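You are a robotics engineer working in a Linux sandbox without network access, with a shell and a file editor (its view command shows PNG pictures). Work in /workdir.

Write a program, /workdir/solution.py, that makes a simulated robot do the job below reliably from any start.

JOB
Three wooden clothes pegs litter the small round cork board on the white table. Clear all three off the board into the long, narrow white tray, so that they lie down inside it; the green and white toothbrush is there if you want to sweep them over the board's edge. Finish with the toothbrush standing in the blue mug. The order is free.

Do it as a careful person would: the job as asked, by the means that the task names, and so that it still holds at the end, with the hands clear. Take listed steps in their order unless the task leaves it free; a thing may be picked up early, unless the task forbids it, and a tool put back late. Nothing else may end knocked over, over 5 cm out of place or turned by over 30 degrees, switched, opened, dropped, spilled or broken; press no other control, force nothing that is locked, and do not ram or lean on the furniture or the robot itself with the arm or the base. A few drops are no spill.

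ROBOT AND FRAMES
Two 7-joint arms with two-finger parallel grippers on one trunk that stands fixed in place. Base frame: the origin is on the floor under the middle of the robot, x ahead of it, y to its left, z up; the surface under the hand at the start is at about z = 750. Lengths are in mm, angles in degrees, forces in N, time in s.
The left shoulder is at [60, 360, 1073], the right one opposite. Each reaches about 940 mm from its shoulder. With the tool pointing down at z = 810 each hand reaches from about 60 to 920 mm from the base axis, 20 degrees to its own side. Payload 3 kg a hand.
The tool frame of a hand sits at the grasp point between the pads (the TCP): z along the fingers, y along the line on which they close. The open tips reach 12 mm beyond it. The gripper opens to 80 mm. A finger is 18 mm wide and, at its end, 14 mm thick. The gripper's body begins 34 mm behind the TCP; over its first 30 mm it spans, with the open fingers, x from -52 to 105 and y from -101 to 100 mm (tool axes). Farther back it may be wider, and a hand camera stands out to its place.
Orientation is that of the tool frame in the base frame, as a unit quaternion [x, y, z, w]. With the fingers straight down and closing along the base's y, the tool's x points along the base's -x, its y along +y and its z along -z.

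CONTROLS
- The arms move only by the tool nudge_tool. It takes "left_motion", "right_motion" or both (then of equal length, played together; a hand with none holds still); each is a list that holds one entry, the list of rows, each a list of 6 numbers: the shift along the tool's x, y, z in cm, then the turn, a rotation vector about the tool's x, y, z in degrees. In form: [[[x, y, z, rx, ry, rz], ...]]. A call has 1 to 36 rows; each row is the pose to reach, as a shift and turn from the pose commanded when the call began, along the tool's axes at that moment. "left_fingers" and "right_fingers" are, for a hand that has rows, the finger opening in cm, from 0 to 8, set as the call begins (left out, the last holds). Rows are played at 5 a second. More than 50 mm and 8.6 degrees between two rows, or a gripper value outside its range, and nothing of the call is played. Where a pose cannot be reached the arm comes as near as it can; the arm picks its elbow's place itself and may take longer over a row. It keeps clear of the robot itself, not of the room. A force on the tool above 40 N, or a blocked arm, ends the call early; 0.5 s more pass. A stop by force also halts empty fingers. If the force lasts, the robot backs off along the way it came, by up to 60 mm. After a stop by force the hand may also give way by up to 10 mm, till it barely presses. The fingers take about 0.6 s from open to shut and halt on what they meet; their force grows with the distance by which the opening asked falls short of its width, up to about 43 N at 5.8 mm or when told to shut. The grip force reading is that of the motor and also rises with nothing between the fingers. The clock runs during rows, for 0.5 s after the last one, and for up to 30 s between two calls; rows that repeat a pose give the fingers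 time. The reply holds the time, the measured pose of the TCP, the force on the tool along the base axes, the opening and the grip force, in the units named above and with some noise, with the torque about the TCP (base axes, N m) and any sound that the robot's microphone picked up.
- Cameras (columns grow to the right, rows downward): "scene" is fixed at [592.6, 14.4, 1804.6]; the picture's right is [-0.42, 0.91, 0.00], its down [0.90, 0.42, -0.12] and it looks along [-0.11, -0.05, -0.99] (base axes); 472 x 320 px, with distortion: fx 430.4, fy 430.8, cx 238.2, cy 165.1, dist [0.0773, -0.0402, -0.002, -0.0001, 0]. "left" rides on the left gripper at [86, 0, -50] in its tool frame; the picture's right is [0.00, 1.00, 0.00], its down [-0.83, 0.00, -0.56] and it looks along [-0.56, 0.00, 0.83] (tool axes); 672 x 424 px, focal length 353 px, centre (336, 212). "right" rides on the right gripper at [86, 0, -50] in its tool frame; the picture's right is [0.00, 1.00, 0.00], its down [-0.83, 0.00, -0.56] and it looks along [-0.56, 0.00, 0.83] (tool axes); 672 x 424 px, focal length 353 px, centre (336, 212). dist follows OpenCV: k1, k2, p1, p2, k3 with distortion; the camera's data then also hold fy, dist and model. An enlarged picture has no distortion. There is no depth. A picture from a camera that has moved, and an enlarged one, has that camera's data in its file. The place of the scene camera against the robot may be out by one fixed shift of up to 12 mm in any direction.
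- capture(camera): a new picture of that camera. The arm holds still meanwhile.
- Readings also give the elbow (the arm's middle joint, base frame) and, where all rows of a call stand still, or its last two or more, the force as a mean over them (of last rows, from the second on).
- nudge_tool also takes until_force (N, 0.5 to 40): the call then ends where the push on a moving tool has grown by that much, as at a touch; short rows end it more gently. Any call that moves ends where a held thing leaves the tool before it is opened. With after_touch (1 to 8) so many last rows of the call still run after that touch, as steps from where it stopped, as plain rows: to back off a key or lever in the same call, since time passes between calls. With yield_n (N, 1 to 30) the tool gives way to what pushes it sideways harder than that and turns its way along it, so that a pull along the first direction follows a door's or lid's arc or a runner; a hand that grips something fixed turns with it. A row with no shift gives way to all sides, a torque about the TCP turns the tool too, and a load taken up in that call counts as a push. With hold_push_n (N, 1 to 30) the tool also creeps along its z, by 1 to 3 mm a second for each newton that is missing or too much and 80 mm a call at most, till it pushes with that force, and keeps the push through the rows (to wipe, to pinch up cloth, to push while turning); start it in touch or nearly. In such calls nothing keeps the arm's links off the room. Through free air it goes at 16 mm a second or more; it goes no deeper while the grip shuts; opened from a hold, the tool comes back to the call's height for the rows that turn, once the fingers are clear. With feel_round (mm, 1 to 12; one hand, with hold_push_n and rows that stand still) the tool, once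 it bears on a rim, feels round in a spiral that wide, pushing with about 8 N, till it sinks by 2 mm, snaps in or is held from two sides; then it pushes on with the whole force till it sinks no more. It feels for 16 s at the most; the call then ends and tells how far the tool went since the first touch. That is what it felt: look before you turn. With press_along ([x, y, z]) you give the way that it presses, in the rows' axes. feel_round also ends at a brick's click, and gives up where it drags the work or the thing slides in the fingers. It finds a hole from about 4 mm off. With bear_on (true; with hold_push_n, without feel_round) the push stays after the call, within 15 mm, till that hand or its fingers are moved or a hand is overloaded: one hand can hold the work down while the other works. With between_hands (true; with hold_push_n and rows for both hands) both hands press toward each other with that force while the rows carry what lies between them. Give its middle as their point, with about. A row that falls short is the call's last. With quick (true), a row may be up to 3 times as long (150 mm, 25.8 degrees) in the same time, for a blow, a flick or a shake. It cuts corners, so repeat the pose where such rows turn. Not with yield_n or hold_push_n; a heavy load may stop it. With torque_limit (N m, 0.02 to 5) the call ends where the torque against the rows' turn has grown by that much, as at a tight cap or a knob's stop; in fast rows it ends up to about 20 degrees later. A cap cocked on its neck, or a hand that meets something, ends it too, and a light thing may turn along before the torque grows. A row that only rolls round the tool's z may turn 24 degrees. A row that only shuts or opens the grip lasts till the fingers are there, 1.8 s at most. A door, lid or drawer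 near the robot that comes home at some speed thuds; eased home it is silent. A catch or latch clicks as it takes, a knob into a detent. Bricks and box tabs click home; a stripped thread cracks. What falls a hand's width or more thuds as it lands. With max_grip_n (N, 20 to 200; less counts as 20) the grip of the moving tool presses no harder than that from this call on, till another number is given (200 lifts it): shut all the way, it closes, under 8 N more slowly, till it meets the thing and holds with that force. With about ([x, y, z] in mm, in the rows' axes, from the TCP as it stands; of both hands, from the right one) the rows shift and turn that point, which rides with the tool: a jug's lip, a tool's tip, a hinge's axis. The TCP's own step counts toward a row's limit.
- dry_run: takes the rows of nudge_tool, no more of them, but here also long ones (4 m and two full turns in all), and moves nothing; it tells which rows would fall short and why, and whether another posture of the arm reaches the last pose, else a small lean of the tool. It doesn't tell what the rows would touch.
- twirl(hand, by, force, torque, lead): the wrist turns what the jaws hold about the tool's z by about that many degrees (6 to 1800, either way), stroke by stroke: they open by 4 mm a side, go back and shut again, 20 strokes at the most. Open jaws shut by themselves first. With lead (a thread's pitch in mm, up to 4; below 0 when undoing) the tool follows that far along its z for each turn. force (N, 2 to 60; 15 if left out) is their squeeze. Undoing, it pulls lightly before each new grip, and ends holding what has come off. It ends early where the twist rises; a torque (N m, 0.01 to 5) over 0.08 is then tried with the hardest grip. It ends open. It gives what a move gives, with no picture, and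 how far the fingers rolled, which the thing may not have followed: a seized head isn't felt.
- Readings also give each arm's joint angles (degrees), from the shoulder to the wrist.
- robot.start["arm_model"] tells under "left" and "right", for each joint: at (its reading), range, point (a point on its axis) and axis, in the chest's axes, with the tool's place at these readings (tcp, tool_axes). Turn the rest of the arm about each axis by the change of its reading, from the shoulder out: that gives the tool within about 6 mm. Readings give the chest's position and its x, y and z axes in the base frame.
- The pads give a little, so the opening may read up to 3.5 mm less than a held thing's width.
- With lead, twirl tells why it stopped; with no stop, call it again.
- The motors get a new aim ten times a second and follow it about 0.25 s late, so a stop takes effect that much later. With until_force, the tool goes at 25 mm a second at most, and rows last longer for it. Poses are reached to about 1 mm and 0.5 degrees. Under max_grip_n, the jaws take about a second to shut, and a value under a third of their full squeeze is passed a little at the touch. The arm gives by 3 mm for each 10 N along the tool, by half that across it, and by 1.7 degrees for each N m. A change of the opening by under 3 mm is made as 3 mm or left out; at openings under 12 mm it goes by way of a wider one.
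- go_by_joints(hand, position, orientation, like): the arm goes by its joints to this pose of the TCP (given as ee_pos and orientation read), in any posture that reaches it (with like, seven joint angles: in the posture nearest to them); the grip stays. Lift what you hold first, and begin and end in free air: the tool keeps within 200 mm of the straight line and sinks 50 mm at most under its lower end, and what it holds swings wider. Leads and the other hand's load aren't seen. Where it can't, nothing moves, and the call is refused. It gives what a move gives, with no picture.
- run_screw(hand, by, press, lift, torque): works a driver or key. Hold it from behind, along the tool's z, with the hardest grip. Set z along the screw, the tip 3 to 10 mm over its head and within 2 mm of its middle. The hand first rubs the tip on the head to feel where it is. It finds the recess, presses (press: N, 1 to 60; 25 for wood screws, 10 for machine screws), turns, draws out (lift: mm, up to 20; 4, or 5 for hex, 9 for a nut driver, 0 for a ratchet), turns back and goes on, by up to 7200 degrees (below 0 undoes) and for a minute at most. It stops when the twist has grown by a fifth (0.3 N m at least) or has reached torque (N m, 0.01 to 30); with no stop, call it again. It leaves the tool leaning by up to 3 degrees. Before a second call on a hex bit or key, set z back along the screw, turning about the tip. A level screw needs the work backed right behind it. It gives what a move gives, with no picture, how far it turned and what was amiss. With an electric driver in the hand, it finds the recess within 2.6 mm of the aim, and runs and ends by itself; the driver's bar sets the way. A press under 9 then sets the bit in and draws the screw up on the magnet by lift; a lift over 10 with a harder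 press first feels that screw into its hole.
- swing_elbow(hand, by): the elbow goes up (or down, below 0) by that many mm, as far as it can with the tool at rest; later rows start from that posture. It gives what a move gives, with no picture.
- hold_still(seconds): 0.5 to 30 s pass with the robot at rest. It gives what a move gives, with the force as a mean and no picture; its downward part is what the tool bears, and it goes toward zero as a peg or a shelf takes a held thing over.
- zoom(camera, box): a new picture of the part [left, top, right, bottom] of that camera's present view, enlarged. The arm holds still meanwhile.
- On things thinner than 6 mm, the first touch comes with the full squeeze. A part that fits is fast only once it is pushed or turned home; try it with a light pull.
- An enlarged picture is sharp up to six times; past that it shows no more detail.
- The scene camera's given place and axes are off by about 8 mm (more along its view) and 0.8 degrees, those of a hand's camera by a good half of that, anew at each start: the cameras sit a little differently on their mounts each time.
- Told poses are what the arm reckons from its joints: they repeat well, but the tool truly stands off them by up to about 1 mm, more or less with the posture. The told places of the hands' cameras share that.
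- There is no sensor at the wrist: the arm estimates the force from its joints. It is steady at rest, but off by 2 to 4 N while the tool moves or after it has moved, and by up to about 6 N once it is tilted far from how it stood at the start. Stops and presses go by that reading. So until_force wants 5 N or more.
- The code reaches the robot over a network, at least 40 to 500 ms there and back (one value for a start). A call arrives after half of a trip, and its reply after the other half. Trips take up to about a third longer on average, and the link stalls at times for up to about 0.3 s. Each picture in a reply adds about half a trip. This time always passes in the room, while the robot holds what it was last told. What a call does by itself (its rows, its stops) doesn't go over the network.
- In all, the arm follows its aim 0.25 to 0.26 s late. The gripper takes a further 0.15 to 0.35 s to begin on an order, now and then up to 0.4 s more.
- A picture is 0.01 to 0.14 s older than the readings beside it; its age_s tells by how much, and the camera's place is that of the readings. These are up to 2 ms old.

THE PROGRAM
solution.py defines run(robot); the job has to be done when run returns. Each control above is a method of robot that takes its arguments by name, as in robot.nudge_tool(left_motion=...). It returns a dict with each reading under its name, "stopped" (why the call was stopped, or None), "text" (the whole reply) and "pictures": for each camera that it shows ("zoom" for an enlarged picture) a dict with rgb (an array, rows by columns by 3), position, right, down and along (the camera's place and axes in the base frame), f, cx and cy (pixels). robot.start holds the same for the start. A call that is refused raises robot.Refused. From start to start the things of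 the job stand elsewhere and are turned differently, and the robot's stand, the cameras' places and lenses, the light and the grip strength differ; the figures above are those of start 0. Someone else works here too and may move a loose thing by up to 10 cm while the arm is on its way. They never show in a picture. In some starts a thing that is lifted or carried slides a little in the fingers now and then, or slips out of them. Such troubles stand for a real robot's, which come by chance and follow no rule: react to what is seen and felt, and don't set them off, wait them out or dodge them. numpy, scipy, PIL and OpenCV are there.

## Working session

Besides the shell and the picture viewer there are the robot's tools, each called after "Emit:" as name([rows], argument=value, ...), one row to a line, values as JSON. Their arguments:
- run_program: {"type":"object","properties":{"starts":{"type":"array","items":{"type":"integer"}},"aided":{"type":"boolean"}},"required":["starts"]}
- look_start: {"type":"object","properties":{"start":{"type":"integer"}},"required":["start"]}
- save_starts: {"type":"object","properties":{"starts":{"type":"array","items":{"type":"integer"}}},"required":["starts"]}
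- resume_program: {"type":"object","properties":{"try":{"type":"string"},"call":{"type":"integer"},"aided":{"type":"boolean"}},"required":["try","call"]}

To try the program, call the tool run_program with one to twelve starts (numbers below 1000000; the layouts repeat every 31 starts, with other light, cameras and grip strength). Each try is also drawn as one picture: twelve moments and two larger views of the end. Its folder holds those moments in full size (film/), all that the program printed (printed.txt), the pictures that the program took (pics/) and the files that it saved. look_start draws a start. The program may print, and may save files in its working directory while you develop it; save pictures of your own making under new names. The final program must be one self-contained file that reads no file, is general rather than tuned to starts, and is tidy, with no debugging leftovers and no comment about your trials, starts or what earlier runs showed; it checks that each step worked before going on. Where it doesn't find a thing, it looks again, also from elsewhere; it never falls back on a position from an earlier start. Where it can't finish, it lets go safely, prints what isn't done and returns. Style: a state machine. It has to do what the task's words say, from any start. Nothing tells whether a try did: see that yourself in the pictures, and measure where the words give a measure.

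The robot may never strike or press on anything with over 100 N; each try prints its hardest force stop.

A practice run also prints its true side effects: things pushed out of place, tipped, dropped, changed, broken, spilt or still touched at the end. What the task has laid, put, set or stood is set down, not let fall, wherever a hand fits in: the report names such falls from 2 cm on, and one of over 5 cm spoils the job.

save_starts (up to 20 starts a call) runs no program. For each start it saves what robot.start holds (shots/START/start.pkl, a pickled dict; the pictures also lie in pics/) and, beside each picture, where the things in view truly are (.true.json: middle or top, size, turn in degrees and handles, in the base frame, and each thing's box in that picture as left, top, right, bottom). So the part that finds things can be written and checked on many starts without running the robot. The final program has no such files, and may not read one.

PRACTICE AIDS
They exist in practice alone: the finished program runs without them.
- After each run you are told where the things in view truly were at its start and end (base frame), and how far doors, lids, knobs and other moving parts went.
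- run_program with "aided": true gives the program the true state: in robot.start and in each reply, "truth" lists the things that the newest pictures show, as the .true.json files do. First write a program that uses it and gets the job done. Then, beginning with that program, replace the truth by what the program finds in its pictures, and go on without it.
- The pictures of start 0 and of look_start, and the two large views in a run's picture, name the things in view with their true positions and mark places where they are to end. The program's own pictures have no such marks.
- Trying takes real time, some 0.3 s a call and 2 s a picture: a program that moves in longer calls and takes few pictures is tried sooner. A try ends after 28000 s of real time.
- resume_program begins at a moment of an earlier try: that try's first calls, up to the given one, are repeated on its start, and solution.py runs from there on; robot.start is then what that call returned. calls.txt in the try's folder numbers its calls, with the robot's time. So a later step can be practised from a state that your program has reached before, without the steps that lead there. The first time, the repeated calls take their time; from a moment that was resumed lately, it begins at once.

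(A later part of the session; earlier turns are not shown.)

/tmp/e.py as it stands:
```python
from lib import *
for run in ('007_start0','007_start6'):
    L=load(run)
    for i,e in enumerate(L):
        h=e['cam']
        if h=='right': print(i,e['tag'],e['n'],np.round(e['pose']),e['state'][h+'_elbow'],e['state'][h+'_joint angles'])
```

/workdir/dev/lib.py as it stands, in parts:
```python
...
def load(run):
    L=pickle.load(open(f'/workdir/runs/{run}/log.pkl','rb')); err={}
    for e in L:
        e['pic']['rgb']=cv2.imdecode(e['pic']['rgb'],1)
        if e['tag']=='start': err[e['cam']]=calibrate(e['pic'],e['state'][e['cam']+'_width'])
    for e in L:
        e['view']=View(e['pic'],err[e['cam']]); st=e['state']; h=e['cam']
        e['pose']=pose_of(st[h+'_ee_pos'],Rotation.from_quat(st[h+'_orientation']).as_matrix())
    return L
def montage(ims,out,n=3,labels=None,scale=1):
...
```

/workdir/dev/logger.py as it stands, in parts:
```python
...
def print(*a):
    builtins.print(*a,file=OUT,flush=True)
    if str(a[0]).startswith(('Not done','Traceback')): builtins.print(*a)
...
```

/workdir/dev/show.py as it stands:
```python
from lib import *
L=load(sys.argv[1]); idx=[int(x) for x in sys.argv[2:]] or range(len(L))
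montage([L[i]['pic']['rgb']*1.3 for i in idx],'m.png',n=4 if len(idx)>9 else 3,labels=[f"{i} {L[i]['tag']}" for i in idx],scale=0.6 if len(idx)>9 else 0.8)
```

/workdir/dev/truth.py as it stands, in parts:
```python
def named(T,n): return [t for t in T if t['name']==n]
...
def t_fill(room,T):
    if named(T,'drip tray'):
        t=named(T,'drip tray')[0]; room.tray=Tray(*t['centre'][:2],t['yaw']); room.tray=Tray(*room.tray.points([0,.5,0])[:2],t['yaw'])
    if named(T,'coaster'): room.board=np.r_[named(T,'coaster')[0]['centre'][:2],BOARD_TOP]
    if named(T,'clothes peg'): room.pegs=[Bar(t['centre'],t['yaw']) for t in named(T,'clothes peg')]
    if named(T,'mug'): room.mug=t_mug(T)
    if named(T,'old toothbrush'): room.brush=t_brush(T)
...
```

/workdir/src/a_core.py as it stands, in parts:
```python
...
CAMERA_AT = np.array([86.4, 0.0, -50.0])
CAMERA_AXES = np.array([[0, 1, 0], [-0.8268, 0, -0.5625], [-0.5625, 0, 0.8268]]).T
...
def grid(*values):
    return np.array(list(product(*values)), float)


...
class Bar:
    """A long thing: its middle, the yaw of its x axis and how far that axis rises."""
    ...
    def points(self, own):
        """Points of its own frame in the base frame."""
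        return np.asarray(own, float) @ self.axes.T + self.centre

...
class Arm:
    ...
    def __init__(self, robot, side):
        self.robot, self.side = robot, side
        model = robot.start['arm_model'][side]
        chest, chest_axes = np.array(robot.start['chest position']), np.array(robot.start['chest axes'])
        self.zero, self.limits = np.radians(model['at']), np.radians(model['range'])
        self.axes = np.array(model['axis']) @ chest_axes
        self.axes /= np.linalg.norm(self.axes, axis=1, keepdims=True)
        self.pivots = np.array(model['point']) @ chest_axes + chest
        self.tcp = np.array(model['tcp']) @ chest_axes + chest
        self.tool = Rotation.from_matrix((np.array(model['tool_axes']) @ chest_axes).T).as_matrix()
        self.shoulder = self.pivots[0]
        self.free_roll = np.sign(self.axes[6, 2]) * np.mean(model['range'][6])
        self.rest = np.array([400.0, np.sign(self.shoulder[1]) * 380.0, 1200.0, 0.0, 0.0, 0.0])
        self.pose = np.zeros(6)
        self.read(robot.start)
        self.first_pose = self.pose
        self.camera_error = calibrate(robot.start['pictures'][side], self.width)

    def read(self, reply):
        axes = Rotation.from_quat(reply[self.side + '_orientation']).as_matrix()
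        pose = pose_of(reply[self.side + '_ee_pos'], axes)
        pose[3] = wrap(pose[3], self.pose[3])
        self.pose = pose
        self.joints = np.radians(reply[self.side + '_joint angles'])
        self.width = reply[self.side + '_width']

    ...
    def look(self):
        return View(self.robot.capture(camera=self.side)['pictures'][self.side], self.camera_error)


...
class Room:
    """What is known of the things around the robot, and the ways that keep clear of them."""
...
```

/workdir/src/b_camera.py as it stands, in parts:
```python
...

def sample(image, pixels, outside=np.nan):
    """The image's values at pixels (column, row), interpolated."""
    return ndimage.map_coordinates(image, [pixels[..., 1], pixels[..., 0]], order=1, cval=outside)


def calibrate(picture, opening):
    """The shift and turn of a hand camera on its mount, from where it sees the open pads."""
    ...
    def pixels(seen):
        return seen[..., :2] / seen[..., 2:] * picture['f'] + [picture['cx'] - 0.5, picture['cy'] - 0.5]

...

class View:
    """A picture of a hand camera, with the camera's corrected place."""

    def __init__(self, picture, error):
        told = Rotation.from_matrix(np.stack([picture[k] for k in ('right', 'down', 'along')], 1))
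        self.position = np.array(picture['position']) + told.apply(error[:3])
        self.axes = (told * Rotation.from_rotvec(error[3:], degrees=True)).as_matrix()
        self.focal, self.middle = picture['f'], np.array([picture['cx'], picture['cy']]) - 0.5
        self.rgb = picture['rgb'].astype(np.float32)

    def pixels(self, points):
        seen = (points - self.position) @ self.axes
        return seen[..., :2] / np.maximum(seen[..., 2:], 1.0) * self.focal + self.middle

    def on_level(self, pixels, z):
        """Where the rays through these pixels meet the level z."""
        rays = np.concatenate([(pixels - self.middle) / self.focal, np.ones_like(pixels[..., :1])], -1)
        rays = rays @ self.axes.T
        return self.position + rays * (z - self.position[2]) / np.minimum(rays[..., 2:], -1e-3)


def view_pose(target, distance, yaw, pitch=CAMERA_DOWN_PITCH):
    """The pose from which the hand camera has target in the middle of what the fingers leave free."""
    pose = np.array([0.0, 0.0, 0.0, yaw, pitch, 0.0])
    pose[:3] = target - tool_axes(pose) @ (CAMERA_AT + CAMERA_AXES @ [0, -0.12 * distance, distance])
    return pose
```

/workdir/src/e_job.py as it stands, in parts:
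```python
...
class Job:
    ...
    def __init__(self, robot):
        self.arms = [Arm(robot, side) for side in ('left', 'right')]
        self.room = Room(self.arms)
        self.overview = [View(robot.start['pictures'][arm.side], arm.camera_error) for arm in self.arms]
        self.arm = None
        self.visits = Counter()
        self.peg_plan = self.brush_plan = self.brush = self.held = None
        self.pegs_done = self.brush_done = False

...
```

```bash
cd /workdir/dev && cp /tmp/e.py e.py && python e.py
```

```text
0 start 0 [ 589. -279. 1108.    0.    0.    0.] [121.9, -350.0, 1393.9] [5.6, -3.6, 3.0, 117.3, 0.2, 66.3, 8.5]
5 SURVEY 10 [ 420. -200. 1170.   -0.   22.   -0.] [48.1, -347.1, 1398.9] [8.4, -16.2, 10.1, 118.8, 9.3, 98.5, 17.2]
6 SURVEY 12 [ 479. -140. 1170.   -0.   -8.    0.] [18.1, -343.1, 1396.0] [9.6, -20.8, 17.0, 126.8, 2.9, 66.2, 25.1]
7 SURVEY 14 [ 482. -420. 1170.    0.  -11.   -0.] [-31.0, -369.1, 1385.9] [-0.5, -30.7, -6.8, 137.0, -2.6, 63.1, -5.8]
19 PICK_BRUSH 70 [ 472. -320.  949.   67.    5.    0.] [84.9, -366.2, 1398.9] [15.4, -10.6, -8.9, 150.1, -8.3, 43.4, -54.4]
20 PICK_BRUSH 72 [ 542. -416.  948.   67.    5.    0.] [145.0, -367.0, 1387.9] [10.0, 0.6, -15.5, 137.5, -6.7, 44.0, -67.4]
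21 PICK_BRUSH 80 [ 512. -357.  778.   66.   -0.    0.] [250.9, -339.9, 1337.1] [8.9, 21.4, -6.6, 144.7, 9.8, 14.4, -73.3]
22 LOOK_FOR_BRUSH 87 [348.  82. 976.  52.  25.  -0.] [146.1, -209.9, 1350.1] [64.4, 17.4, -8.8, 107.4, 4.0, 80.5, 2.3]
23 LOOK_FOR_BRUSH 89 [462.  67. 976.  52.  25.   0.] [191.0, -183.9, 1315.0] [58.4, 27.9, -13.4, 92.0, 3.8, 85.6, -7.8]
24 PICK_BRUSH 94 [396. -13. 944.   0.  25.   0.] [156.9, -268.9, 1371.0] [47.5, 9.4, -7.3, 124.6, 18.6, 66.9, 29.4]
25 PICK_BRUSH 96 [454.  88. 944.  -0.  25.  -0.] [206.9, -199.9, 1317.1] [50.4, 27.1, -7.9, 98.6, 20.9, 75.0, 33.8]
26 PICK_BRUSH 106 [395. -13. 944.  -0.  25.   0.] [155.9, -270.0, 1372.1] [48.4, 9.1, -8.2, 125.0, 19.2, 66.7, 29.4]
27 PICK_BRUSH 108 [454.  89. 944.   0.  25.  -0.] [210.0, -203.0, 1317.0] [48.5, 27.0, -5.6, 98.4, 19.6, 74.8, 34.5]
28 PICK_BRUSH 116 [404. -73. 781. -28.  28.  -0.] [219.2, -227.9, 1325.8] [43.4, 24.7, -9.2, 133.6, 42.8, 44.9, 26.1]
29 STAND_BRUSH 118 [ 486. -132. 1001.   75.    0.    0.] [107.9, -343.9, 1395.9] [43.3, -6.0, -15.1, 136.5, -2.1, 49.3, -45.4]
30 STAND_BRUSH 120 [588. -90. 978.  75. -36.  -0.] [173.0, -295.9, 1373.2] [39.3, 9.0, -15.6, 127.5, 60.8, 34.2, -99.8]
31 STAND_BRUSH 123 [587. -88. 869.  75. -36.  -0.] [225.0, -253.0, 1334.0] [38.9, 22.6, -14.1, 124.6, 79.1, 31.9, -117.9]
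32 LOOK_FOR_BRUSH 128 [ 552. -163. 1066.   27.    5.    0.] [136.8, -329.0, 1389.2] [44.2, 0.1, -22.2, 118.2, -0.3, 66.6, -5.0]
33 LOOK_FOR_BRUSH 130 [ 561.  -48. 1065.   27.    5.   -0.] [171.1, -274.8, 1368.2] [47.4, 10.9, -16.7, 104.7, 3.6, 69.9, 2.2]
0 start 0 [ 508. -101. 1083.    0.    0.    0.] [103.0, -332.1, 1394.9] [24.8, -5.6, 5.2, 123.3, 0.6, 62.3, 29.7]
5 SURVEY 10 [ 421. -200. 1170.   -0.   22.   -1.] [53.3, -364.0, 1400.2] [20.9, -16.0, -0.7, 119.1, 6.9, 97.7, 20.3]
6 SURVEY 12 [ 480. -140. 1170.    0.   -8.    0.] [28.0, -363.0, 1398.0] [21.7, -20.0, 6.3, 126.9, -1.3, 66.0, 28.1]
7 SURVEY 14 [ 480. -420. 1170.    0.  -10.   -0.] [-33.0, -402.1, 1383.0] [11.1, -31.9, -16.5, 136.5, -8.7, 64.6, -1.1]
19 PICK_BRUSH 70 [ 425. -308. 1015.  -88.   25.   -0.] [-4.9, -367.0, 1392.8] [1.8, -26.1, -3.5, 155.1, 28.7, 56.1, 69.5]
20 PICK_BRUSH 72 [ 527. -364. 1015.  -88.   25.   -0.] [103.1, -372.1, 1396.9] [-0.2, -6.9, -8.0, 135.8, 27.9, 59.0, 63.6]
21 PICK_BRUSH 82 [ 425. -309. 1015.  -88.   25.    0.] [-6.1, -366.1, 1392.9] [1.4, -26.2, -3.3, 155.2, 28.9, 56.2, 69.0]
22 PICK_BRUSH 84 [ 526. -366. 1016.  -88.   25.   -0.] [102.0, -371.1, 1396.8] [-0.8, -7.2, -7.6, 136.0, 27.5, 59.0, 63.5]
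23 PICK_BRUSH 94 [ 416. -311.  943.  -88.   25.   -0.] [38.1, -363.0, 1398.9] [1.5, -18.5, -2.0, 160.1, 35.5, 45.4, 60.8]
24 PICK_BRUSH 96 [ 519. -366.  945.  -88.   25.   -0.] [136.0, -370.9, 1390.0] [-1.7, -1.0, -6.1, 140.2, 32.9, 50.3, 56.8]
25 PICK_BRUSH 106 [ 415. -308.  944.  -88.   25.   -0.] [35.9, -363.2, 1399.1] [1.6, -18.9, -1.6, 160.4, 35.6, 45.3, 61.5]
26 PICK_BRUSH 108 [ 516. -365.  946.  -88.   25.    0.] [132.9, -370.9, 1391.0] [-1.7, -1.6, -5.9, 141.0, 33.0, 49.9, 56.8]
27 PICK_BRUSH 119 [ 403. -305.  944.  -86.   25.   -0.] [25.9, -360.0, 1398.2] [0.2, -20.6, 0.3, 161.7, 35.7, 46.7, 60.0]
28 PICK_BRUSH 121 [ 508. -358.  944.  -86.   25.   -0.] [130.3, -368.9, 1392.0] [-3.1, -2.2, -3.8, 141.8, 32.3, 50.5, 55.6]
29 PICK_BRUSH 131 [ 408. -304.  944.  -86.   25.   -0.] [30.9, -360.2, 1397.9] [0.5, -19.8, 0.2, 161.1, 35.5, 46.2, 60.3]
30 PICK_BRUSH 133 [ 513. -357.  945.  -86.   25.    0.] [133.0, -369.1, 1391.0] [-2.8, -1.6, -3.9, 141.0, 32.3, 50.4, 56.1]
31 PICK_BRUSH 143 [ 394. -301.  944.  -86.   25.   -0.] [15.1, -359.7, 1397.1] [0.8, -22.5, 0.5, 163.5, 35.8, 46.2, 60.7]
32 PICK_BRUSH 145 [ 499. -355.  945.  -86.   26.   -0.] [121.0, -369.1, 1394.0] [-2.7, -3.7, -4.1, 143.6, 33.0, 50.3, 55.4]
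33 PICK_BRUSH 153 [ 450. -303.  781.  -88.   28.    0.] [232.0, -350.9, 1351.0] [2.2, 17.1, 1.9, 148.3, 65.7, 30.4, 29.8]
34 STAND_BRUSH 156 [ 553. -122. 1000.  121.   -0.    0.] [157.9, -316.1, 1381.0] [18.4, 4.7, 7.5, 123.7, -0.5, 52.0, -94.3]
35 STAND_BRUSH 158 [601. -21. 981. 105. -42.   0.] [240.0, -307.0, 1340.0] [10.1, 20.7, 14.6, 109.9, 47.4, 53.6, -111.9]
36 STAND_BRUSH 161 [600. -20. 873. 105. -42.   0.] [286.0, -292.9, 1299.0] [11.6, 31.8, 14.2, 109.6, 51.7, 45.6, -121.0]
37 LOOK_FOR_BRUSH 166 [ 573.  -94. 1070.   32.    5.    0.] [171.9, -301.0, 1373.9] [27.8, 8.1, -0.3, 107.3, -0.4, 69.6, -4.8]
38 LOOK_FOR_BRUSH 168 [ 571.   22. 1069.   32.    5.   -0.] [209.2, -255.2, 1343.9] [33.3, 19.3, 3.9, 91.8, -0.9, 74.2, 4.9]
```

```bash
cd /workdir && cp solution.py /tmp/sol_stub.py && cat > solution.py <<'E'
import numpy as np
def run(robot):
    s=robot.start
    print({k:v for k,v in s.items() if k.startswith('right')}, s.get('stopped'))
    print([ (t['name'],t['centre'],t.get('yaw'),t.get('handles')) for t in s.get('truth',[]) if 'brush' in t['name']])
    r=robot.capture(camera='right')
    print([ (t['name'],t['centre'],t.get('yaw'),t.get('handles')) for t in r.get('truth',[]) if 'brush' in t['name']])
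E
```

```text
(no output)
```

Emit:
resume_program(try="007_start6", call=77, aided=true)

```text
start 6: the program ran to its end; ended at 116 s after 1 calls; force stops 0; side effects: none; picture: runs/008_start6/film.png
truly, at the start (base frame, mm): clothes peg middle [688.0, 285.0, 784.0], turned -115.0 degrees; drip tray middle [674.0, 196.0, 761.0], turned -114.0 degrees; clothes peg middle [739.0, 261.0, 784.0], turned -115.0 degrees; clothes peg middle [714.0, 273.0, 784.0], turned -115.0 degrees; old toothbrush middle [475.0, -294.0, 758.0], turned -118.0 degrees; mug middle [602.0, -63.0, 797.0], turned -105.0 degrees; spray bottle trigger middle [580.0, -277.0, 975.0], turned to -0.0 degrees (shut 0.0, open 20.0); spray bottle middle [615.0, -289.0, 885.0], turned -20.0 degrees; blue cold water paddle middle [850.0, 398.0, 950.0], turned to -0.0 degrees (shut 0.0, open 20.0); coaster middle [720.0, 273.0, 776.0], turned -115.0 degrees; red hot water paddle middle [854.0, 500.0, 950.0], turned to -0.0 degrees (shut 0.0, open 20.0); measuring jug middle [620.0, -445.0, 822.0], turned -90.0 degrees
truly, at the end (base frame, mm): clothes peg middle [652.0, 176.0, 758.0], turned -110.0 degrees; drip tray middle [674.0, 195.0, 761.0], turned -114.0 degrees; clothes peg middle [685.0, 171.0, 758.0], turned -114.0 degrees; clothes peg middle [668.0, 174.0, 758.0], turned -114.0 degrees; old toothbrush middle [475.0, -294.0, 758.0], turned -118.0 degrees; mug middle [602.0, -63.0, 797.0], turned -105.0 degrees; spray bottle middle [615.0, -289.0, 885.0], turned -20.0 degrees; measuring jug middle [620.0, -445.0, 822.0], turned -90.0 degrees
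truly, parts that move: spray bottle trigger turns from 0 (shut) to 20 (open) degrees: -0 at the start, -0 to -0 on the way, -0 at the end; blue cold water paddle turns from 0 (shut) to 20 (open) degrees: -0 at the start, -0 to -0 on the way, -0 at the end; red hot water paddle turns from 0 (shut) to 20 (open) degrees: -0 at the start, -0 to -0 on the way, -0 at the end
{'right_ee_pos': [451.4, -315.8, 765.9], 'right_orientation': [0.676, 0.697, 0.168, -0.171], 'right_contact_force': [1.4, -1.1, 1.4], 'right_wrist_torque': [0.02, 0.06, 0.07], 'right_width': 69.0, 'right_grasp_force': 0.1, 'right_joint angles': [4.5, 20.2, -1.7, 146.8, 68.3, 30.6, 26.0], 'right_elbow': [245.9, -347.9, 1340.9], "right joints allow a turn about the tool's z of": [90.0, -240.0]} None
[('old toothbrush', [475.0, -294.0, 758.0], -118.0, [[493.0, -261.0, 754.0]])]
[('old toothbrush', [475.0, -294.0, 758.0], -118.0, [[493.0, -261.0, 754.0]])]
```

Emit:
resume_program(try="007_start0", call=90, aided=true)

```text
start 0: the program ran to its end; ended at 134 s after 1 calls; force stops 0; side effects: none; picture: runs/009_start0/film.png
truly, at the start (base frame, mm): clothes peg middle [666.0, 77.0, 784.0], turned 87.0 degrees; drip tray middle [646.0, 164.0, 761.0], turned 88.0 degrees; clothes peg middle [610.0, 79.0, 784.0], turned 87.0 degrees; clothes peg middle [638.0, 78.0, 784.0], turned 87.0 degrees; old toothbrush middle [516.0, -348.0, 758.0], turned 67.0 degrees; mug middle [581.0, -134.0, 797.0], turned -85.0 degrees; spray bottle trigger middle [636.0, -308.0, 975.0], turned to -0.0 degrees (shut 0.0, open 20.0); spray bottle middle [671.0, -320.0, 885.0], turned -20.0 degrees; measuring jug middle [675.0, -475.0, 822.0], turned -90.0 degrees; coaster middle [632.0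, 76.0, 776.0], turned 87.0 degrees; blue cold water paddle middle [850.0, 398.0, 950.0], turned to -0.0 degrees (shut 0.0, open 20.0); dispenser plug middle [770.0, -575.0, 930.0], turned 180.0 degrees; red hot water paddle middle [854.0, 501.0, 950.0], turned to -0.0 degrees (shut 0.0, open 20.0)
truly, at the end (base frame, mm): clothes peg middle [661.0, 173.0, 758.0], turned 89.0 degrees; drip tray middle [647.0, 164.0, 761.0], turned 88.0 degrees; clothes peg middle [628.0, 186.0, 758.0], turned 89.0 degrees; clothes peg middle [645.0, 182.0, 758.0], turned 87.0 degrees; old toothbrush middle [379.0, 38.0, 758.0], turned 0.0 degrees; mug middle [581.0, -134.0, 797.0], turned -85.0 degrees; spray bottle trigger middle [636.0, -308.0, 975.0], turned to -0.0 degrees (shut 0.0, open 20.0); spray bottle middle [671.0, -320.0, 885.0], turned -20.0 degrees
truly, parts that move: spray bottle trigger turns from 0 (shut) to 20 (open) degrees: -0 at the start, -0 to -0 on the way, -0 at the end; blue cold water paddle turns from 0 (shut) to 20 (open) degrees: -0 at the start, -0 to -0 on the way, -0 at the end; red hot water paddle turns from 0 (shut) to 20 (open) degrees: -0 at the start, -0 to -0 on the way, -0 at the end
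{'right_ee_pos': [411.4, -291.5, 1156.7], 'right_orientation': [-0.089, 0.995, -0.002, -0.039], 'right_contact_force': [2.1, 1.5, 0.5], 'right_wrist_torque': [-0.14, 0.08, 0.05], 'right_width': 79.9, 'right_grasp_force': 0.0, 'right_joint angles': [41.4, -37.4, -24.1, 137.0, -13.3, 82.5, 14.4], 'right_elbow': [-17.1, -473.1, 1370.0], "right joints allow a turn about the tool's z of": [180.0, -270.0]} stopped in row 12 (right hand): the arm was blocked; the commanded pose is now the measured one
[('old toothbrush', [379.0, 38.0, 758.0], 0.0, [[341.0, 38.0, 754.0]])]
[('old toothbrush', [379.0, 38.0, 758.0], 0.0, [[341.0, 38.0, 754.0]])]
```

```bash
cd /workdir && cp /tmp/sol_stub.py solution.py && cd dev && python show.py 007_start2 9 10 14 17 18 19 20 21 22 23 24 25 26
```

```text
Traceback (most recent call last):
  File "/workdir/dev/show.py", line 3, in <module>
    montage([L[i]['pic']['rgb']*1.3 for i in idx],'m.png',n=4 if len(idx)>9 else 3,labels=[f"{i} {L[i]['tag']}" for i in idx],scale=0.6 if len(idx)>9 else 0.8)
             ~^^^
IndexError: list index out of range
```

View /workdir/view/m.png

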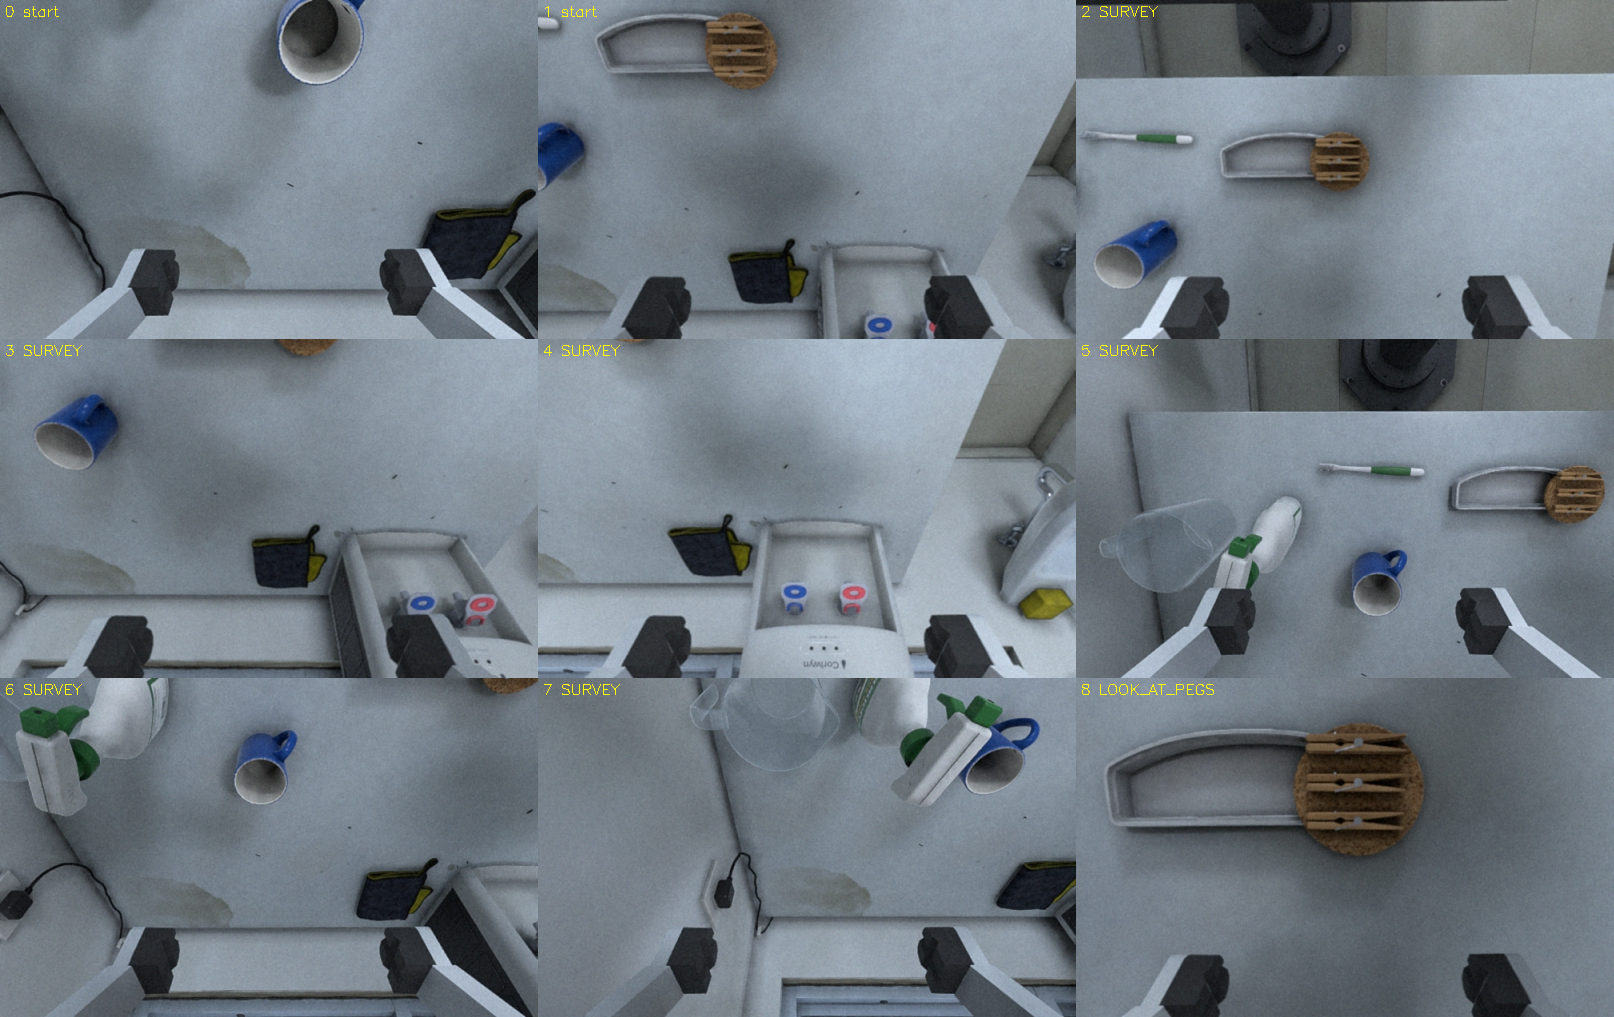

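```bash
cd /workdir/dev && python show.py 007_start0 9 10 14 17 19 21 22 28 29 30 31 32
```

```text
(no output)
```

View /workdir/view/m.png

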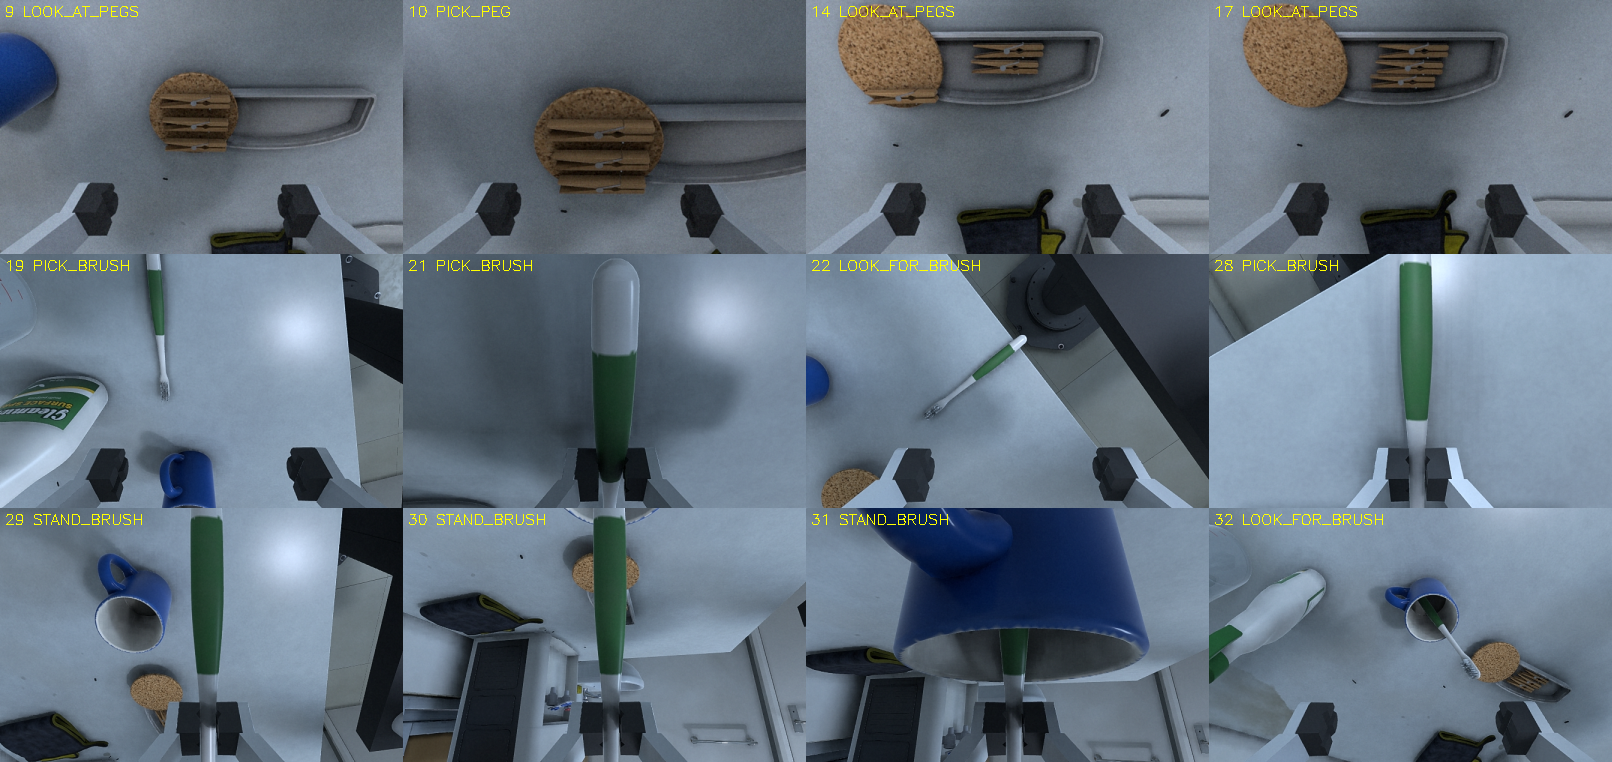

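```bash
cd /workdir/dev && cat >> lib.py <<'E'
RUNS=sorted(os.path.basename(os.path.dirname(p)) for p in glob.glob('/workdir/runs/*/log.pkl') if p.split('/')[-2][:3]>='006')
def rectify(v,img,bar,z,hx,hy,cell=0.33):
    X,Y=np.meshgrid(np.arange(-hx,hx,cell),-np.arange(-hy,hy,cell)); P=Bar([*bar.centre[:2],z],bar.yaw).points(np.stack([X,Y,0*X],-1))
    p=v.pixels(P).astype(np.float32); return cv2.remap(img,p[...,0],p[...,1],cv2.INTER_CUBIC)
def troom(e,L=None):
    r=Room([]); T=list(e['truth'])
    if L:
        for q in L[:[id(x) for x in L].index(id(e))][::-1]:
            T+=[t for t in q['truth'] if not named(T,t['name'])]
    t_fill(r,T); r.T=T; return r
E
cat > v1.py <<'E'
from lib import *
ims=[];lab=[]
for run in RUNS[:12]:
    L=load(run); E=[e for e in L if e['tag']=='LOOK_AT_PEGS']
    e=E[2]; r=troom(e,L); v=e['view']
    b=Bar(r.tray.points([-35,5,0]),r.tray.yaw)
    im=rectify(v,v.rgb,b,789,110,55,0.42); im=im/np.percentile(im,95)*220
    ims.append(im); lab.append(run)
montage(ims,'m.png',3,lab)
E
python v1.py
```

```text
(no output)
```

View /workdir/view/m.png

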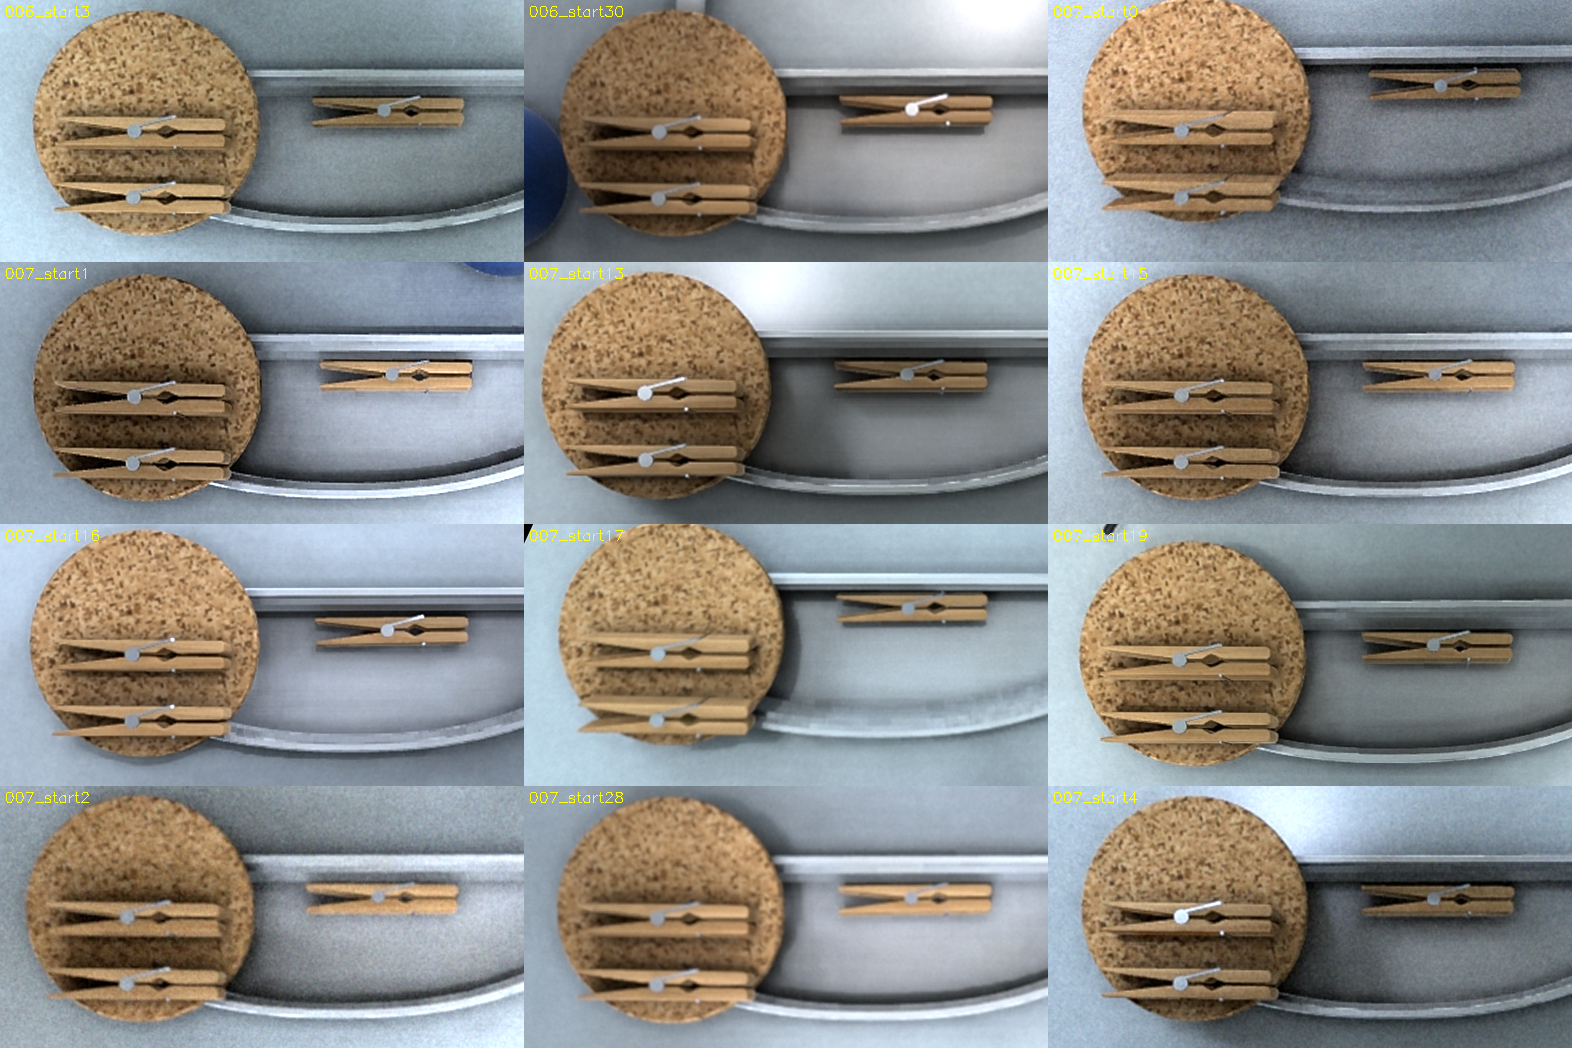

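```bash
cd /workdir && python - <<'E'
s=open('src/b_camera.py').read()
i=s.index('class View:'); j=s.index('def view_pose')
s=s[:i]+'''class Camera:
    """A hand camera: how it sits on its mount and what colour it sees grey things in."""

    def __init__(self, picture, opening):
        self.error = calibrate(picture, opening)
        rgb = picture['rgb'].reshape(-1, 3) + 1.0
        self.white = np.median(rgb / rgb.mean(1, keepdims=True), 0).astype(np.float32)


def ramp(values, low, high):
    return np.clip((values - low) / (high - low), 0, 1)


class View:
    """A picture of a hand camera, with the camera's corrected place and maps of what it shows.

    The maps are NaN where the fingers hide the view."""

    def __init__(self, picture, camera, opening):
        told = Rotation.from_matrix(np.stack([picture[k] for k in ('right', 'down', 'along')], 1))
        self.position = np.array(picture['position']) + told.apply(camera.error[:3])
        self.axes = (told * Rotation.from_rotvec(camera.error[3:], degrees=True)).as_matrix()
        self.focal, self.middle = picture['f'], np.array([picture['cx'], picture['cy']]) - 0.5
        rgb = cv2.GaussianBlur(picture['rgb'] / camera.white, (0, 0), 0.7)
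        hidden = np.zeros(rgb.shape[:2], np.uint8)
        for side in (-1, 1):
            finger = (FINGER_HULL + [0, opening / 2, 0]) * [1, side, 1]
            self.paint(hidden, self.pixels(told.apply((finger - CAMERA_AT) @ CAMERA_AXES) + picture['position']), 1)
        rgb[hidden > 0] = np.nan
        floor = 0.08 * np.nanmedian(rgb)
        red, green, blue = np.moveaxis(np.log(rgb + floor), 2, 0)
        self.light = np.log(rgb.mean(2) + floor)
        self.wood = np.log(np.maximum(rgb[..., 0] - rgb[..., 2], 0) + 2 * floor)
        self.orange = ramp(red - blue, 0.2, 0.5) * ramp(red - green, 0.05, 0.15) * ramp(green - blue, 0.0, 0.15)
        self.red = ramp(red - np.maximum(green, blue), 0.3, 0.6)
        self.green = ramp(green - np.maximum(red, blue), 0.08, 0.32)
        self.blue = ramp(blue - np.maximum(red, green - 0.2), 0.2, 0.6)

    def pixels(self, points):
        seen = (points - self.position) @ self.axes
        return seen[..., :2] / np.maximum(seen[..., 2:], 1.0) * self.focal + self.middle

    def at(self, name, points):
        """The values of that map at a two-way array of points; NaN where they are out of view."""
        return cv2.remap(getattr(self, name), self.pixels(points).astype(np.float32), None,
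                         cv2.INTER_LINEAR, borderValue=np.nan)

    def on_level(self, pixels, z):
        """Where the rays through these pixels meet the level z."""
        rays = np.concatenate([(pixels - self.middle) / self.focal, np.ones_like(pixels[..., :1])], -1)
        rays = rays @ self.axes.T
        return self.position + rays * (z - self.position[2]) / np.minimum(rays[..., 2:], -1e-3)

    @staticmethod
    def paint(canvas, pixels, value):
        """Fill the convex hull of these pixels."""
        corners = np.rint(np.clip(pixels, -1500, 1500) * 16).astype(np.int32)
        cv2.fillConvexPoly(canvas, cv2.convexHull(corners), value, shift=4)


'''+s[j:]
s=s.replace('''def sample(image''','''FINGER_HULL = np.r_[grid([-10, 10], [-1, 15], [13, -8]), grid([-11, 11], [0, 48], [-50])]


def sample(image''',1).replace('12.2)])\n\n\nFINGER','12.2)])\nFINGER')
open('src/b_camera.py','w').write(s)
s=open('src/a_core.py').read()
s=s.replace("self.camera_error = calibrate(robot.start['pictures'][side], self.width)","self.camera = Camera(robot.start['pictures'][side], self.width)")
s=s.replace("['pictures'][self.side], self.camera_error)","['pictures'][self.side], self.camera, self.width)")
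open('src/a_core.py','w').write(s)
s=open('src/e_job.py').read()
s=s.replace("View(robot.start['pictures'][arm.side], arm.camera_error)","View(robot.start['pictures'][arm.side], arm.camera, arm.width)")
open('src/e_job.py','w').write(s)
s=open('dev/lib.py').read()
s=s.replace("err[e['cam']]=calibrate(e['pic'],e['state'][e['cam']+'_width'])","err[e['cam']]=Camera(e['pic'],e['state'][e['cam']+'_width'])")
s=s.replace("e['view']=View(e['pic'],err[e['cam']]); st=e['state']; h=e['cam']","st=e['state']; h=e['cam']; e['view']=View(e['pic'],err[h],st[h+'_width']); e['view'].rgb=e['pic']['rgb'].astype(np.float32)")
open('dev/lib.py','w').write(s)
E
cd dev; cat > v2.py <<'E'
from lib import *
ims=[];lab=[]
for run,idx in (('007_start0',(5,9,29,31)),('007_start13',(4,7,9,19)),('007_start2',(4,6,14,20))):
    L=load(run)
    for i in idx:
        v=L[i]['view']; g=np.nan_to_num(np.exp(v.light)/np.nanpercentile(np.exp(v.light),90)*110)
        m=lambda a:np.nan_to_num(a)[...,None]
        im=np.dstack([g]*3)+m(v.orange)*[140,70,-50]+m(v.green)*[-50,150,-50]+m(v.blue)*[-50,-50,200]+m(v.red)*[150,-80,100]
        im[np.isnan(v.light)]=v.rgb[np.isnan(v.light)]*[1.5,.8,1.5]+30
        ims.append(im); lab.append(f'{run} {i}')
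montage(ims,'m.png',4,lab,0.6)
E
python v2.py
```

```text
(no output)
```

View /workdir/view/m.png

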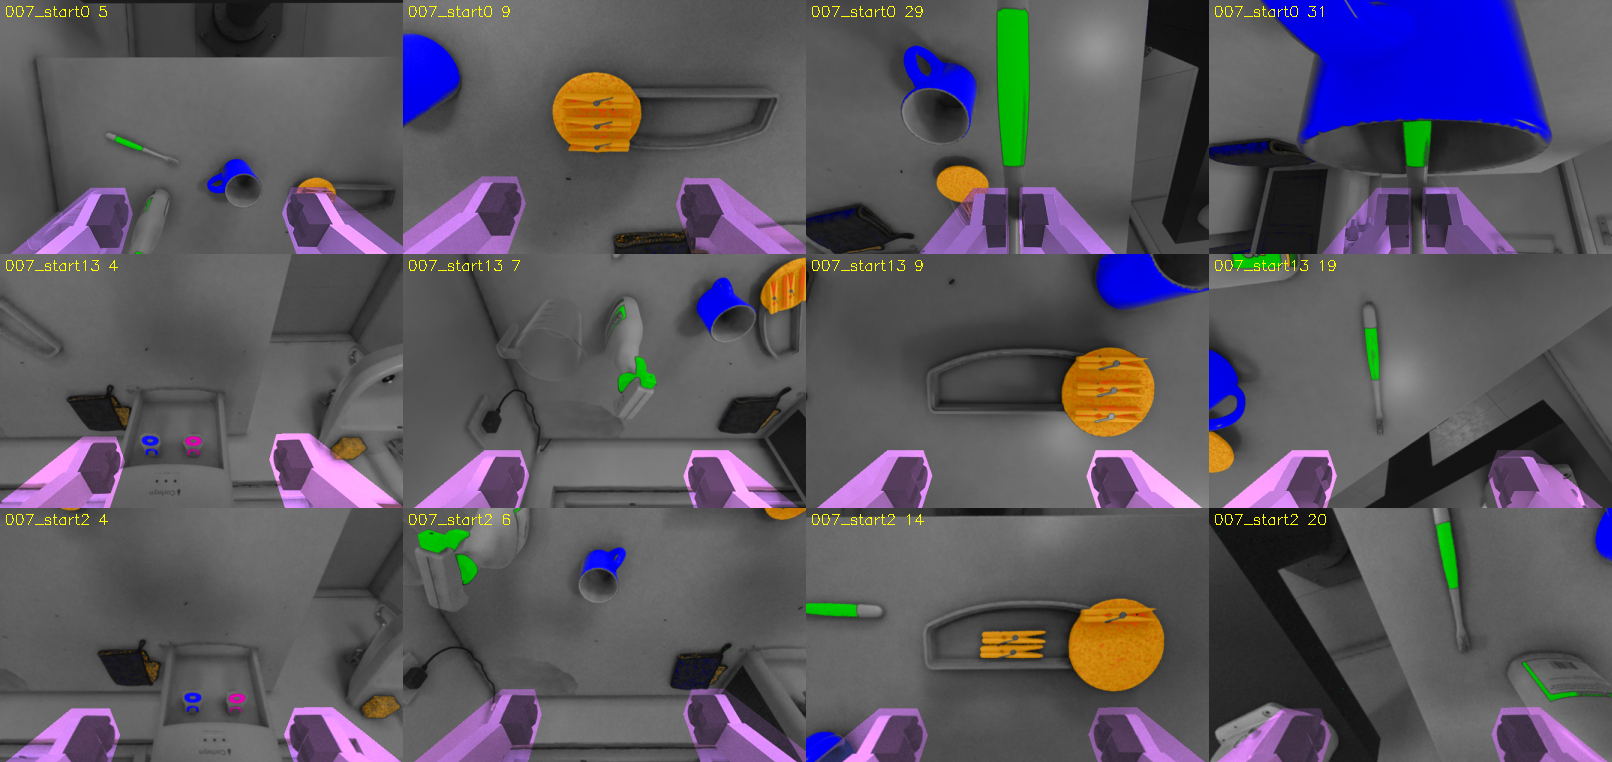

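```bash
cd /workdir && python - <<'E'
s=open('src/b_camera.py').read()
s=s.replace("ramp(red - green, 0.05, 0.15) * ramp(green - blue, 0.0, 0.15)","ramp(red - green, 0.1, 0.2) * ramp(green - blue, 0.05, 0.15)")
s=s.replace("self.red = ramp(red - np.maximum(green, blue), 0.3, 0.6)","self.red = ramp(red - green, 0.3, 0.6) * ramp(blue - green, -0.2, -0.1)")
open('src/b_camera.py','w').write(s)
E
cd dev; cat > v3.py <<'E'
from lib import *
import warnings; warnings.simplefilter('ignore')
mos=[];lab=[]; bot=[]; jug=[]; pad=[]
X,Y=np.meshgrid(np.arange(150,1000,2.),np.arange(700,-800,-2.),indexing='ij')
Z=np.arange(900,1030,10.)
for run in RUNS:
    L=load(run); S=[e for e in L if e['tag'] in('start','SURVEY')]; T=[t for e in S for t in e['truth']]
    P=np.stack([X,Y,0*X+750],-1)
    A=np.array([e['view'].at('light',P)-np.nanmedian(e['view'].light) for e in S]); m=np.nanmedian(A,0)
    p=named(T,'blue cold water paddle')[0]['centre']; b=named(T,'spray bottle')[0]['centre']; j=named(T,'measuring jug')[0]['centre']
    mos.append(np.nan_to_num(np.exp(m)*130)[::-1]); lab.append(f'{run} {p[:2]}')
    g=np.stack(np.meshgrid(np.arange(-70,70,1.),np.arange(-50,50,1.),indexing='ij'),-1)
    for e in S:
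        bot.append([e['view'].at('green',Bar([*b[:2],z],-20).points(np.dstack([g,0*g[...,0]]))) for z in Z])
        pad.append([np.fmax(e['view'].at('blue',np.dstack([g+[p[0],p[1]],0*g[...,0]+z])),0) for z in np.arange(930,1001,10.)])
    print(run,'paddle',p,'bottle',b,'jug-b',np.subtract(j,b),'views with head',sum(np.nanmean(x[6])>0.02 for x in bot[-len(S):]))
montage(mos[:8],'m.png',4,lab,0.53)
B=np.nanmean(bot,0); Pd=np.nanmean(pad,0)
montage([np.nan_to_num(x)*255 for x in B]+[np.nan_to_num(x)*255 for x in Pd],'m2.png',7,list(Z)+list(range(930,1001,10)),2)
E
python v3.py
```

```text
006_start3 paddle [900.0, 398.0, 950.0] bottle [665.0, -167.0, 885.0] jug-b [   5. -155.  -63.] views with head 3
006_start30 paddle [850.0, 348.0, 950.0] bottle [615.0, -326.0, 885.0] jug-b [   5. -155.  -63.] views with head 4
007_start0 paddle [850.0, 398.0, 950.0] bottle [671.0, -320.0, 885.0] jug-b [   4. -155.  -63.] views with head 4
007_start1 paddle [850.0, 348.0, 950.0] bottle [615.0, -218.0, 885.0] jug-b [   5. -155.  -63.] views with head 4
007_start13 paddle [850.0, 298.0, 950.0] bottle [615.0, -382.0, 885.0] jug-b [   5. -155.  -63.] views with head 3
007_start15 paddle [900.0, 348.0, 950.0] bottle [665.0, -211.0, 885.0] jug-b [   5. -156.  -63.] views with head 5
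007_start16 paddle [850.0, 348.0, 950.0] bottle [513.0, -370.0, 885.0] jug-b [   4. -155.  -63.] views with head 4
007_start17 paddle [850.0, 348.0, 950.0] bottle [615.0, -301.0, 885.0] jug-b [   5. -155.  -63.] views with head 4Traceback (most recent call last):
  File "/workdir/dev/v3.py", line 10, in <module>
    p=named(T,'blue cold water paddle')[0]['centre']; b=named(T,'spray bottle')[0]['centre']; j=named(T,'measuring jug')[0]['centre']
      ~~~~~~~~~~~~~~~~~~~~~~~~~~~~~~~~~^^^
IndexError: list index out of range
```

View /workdir/view/m.png

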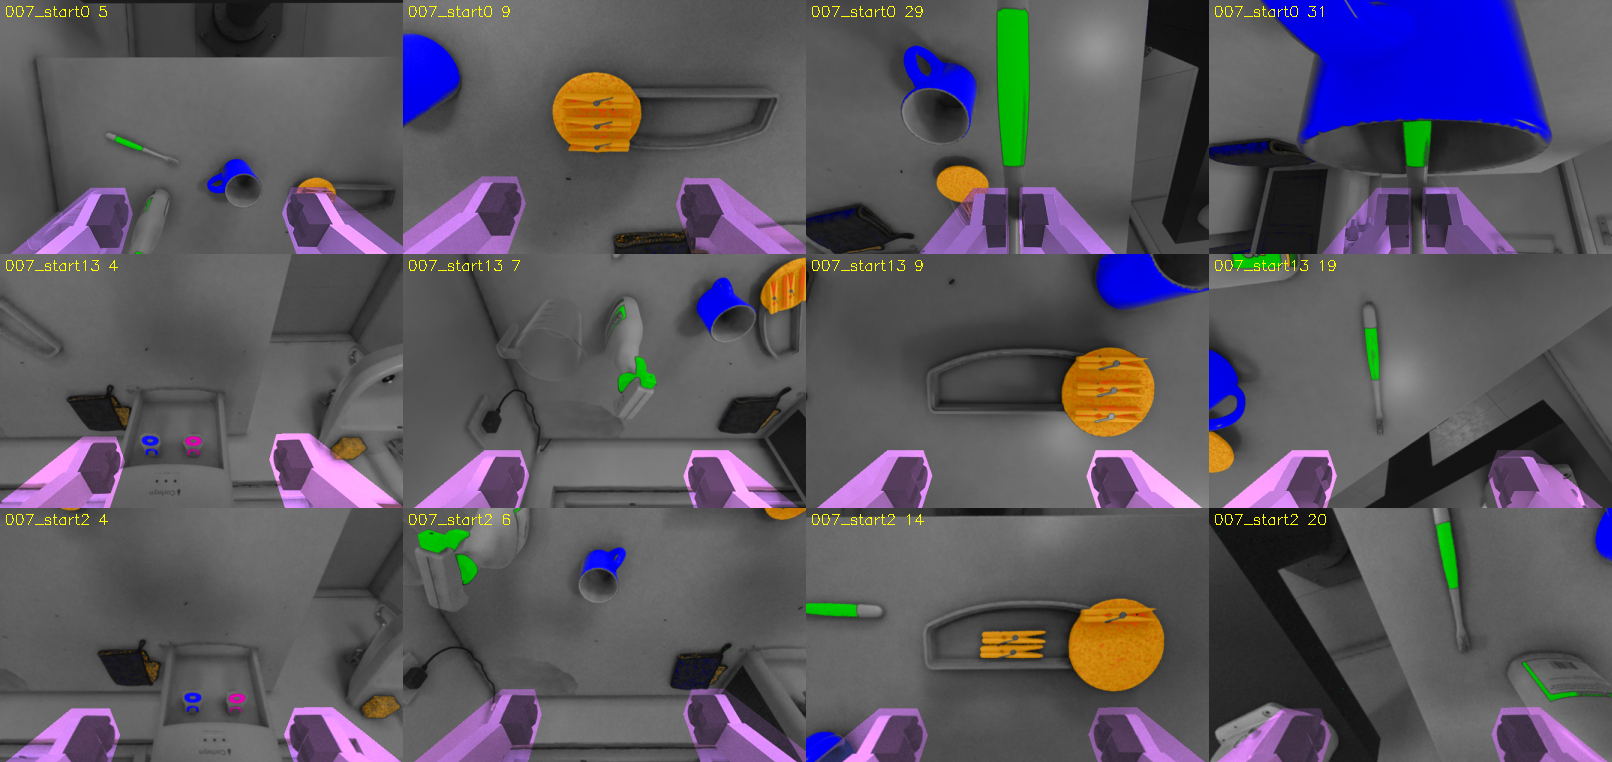

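View /workdir/view/m2.png

```text
The path /workdir/view/m2.png does not exist. Please provide a valid path.
```

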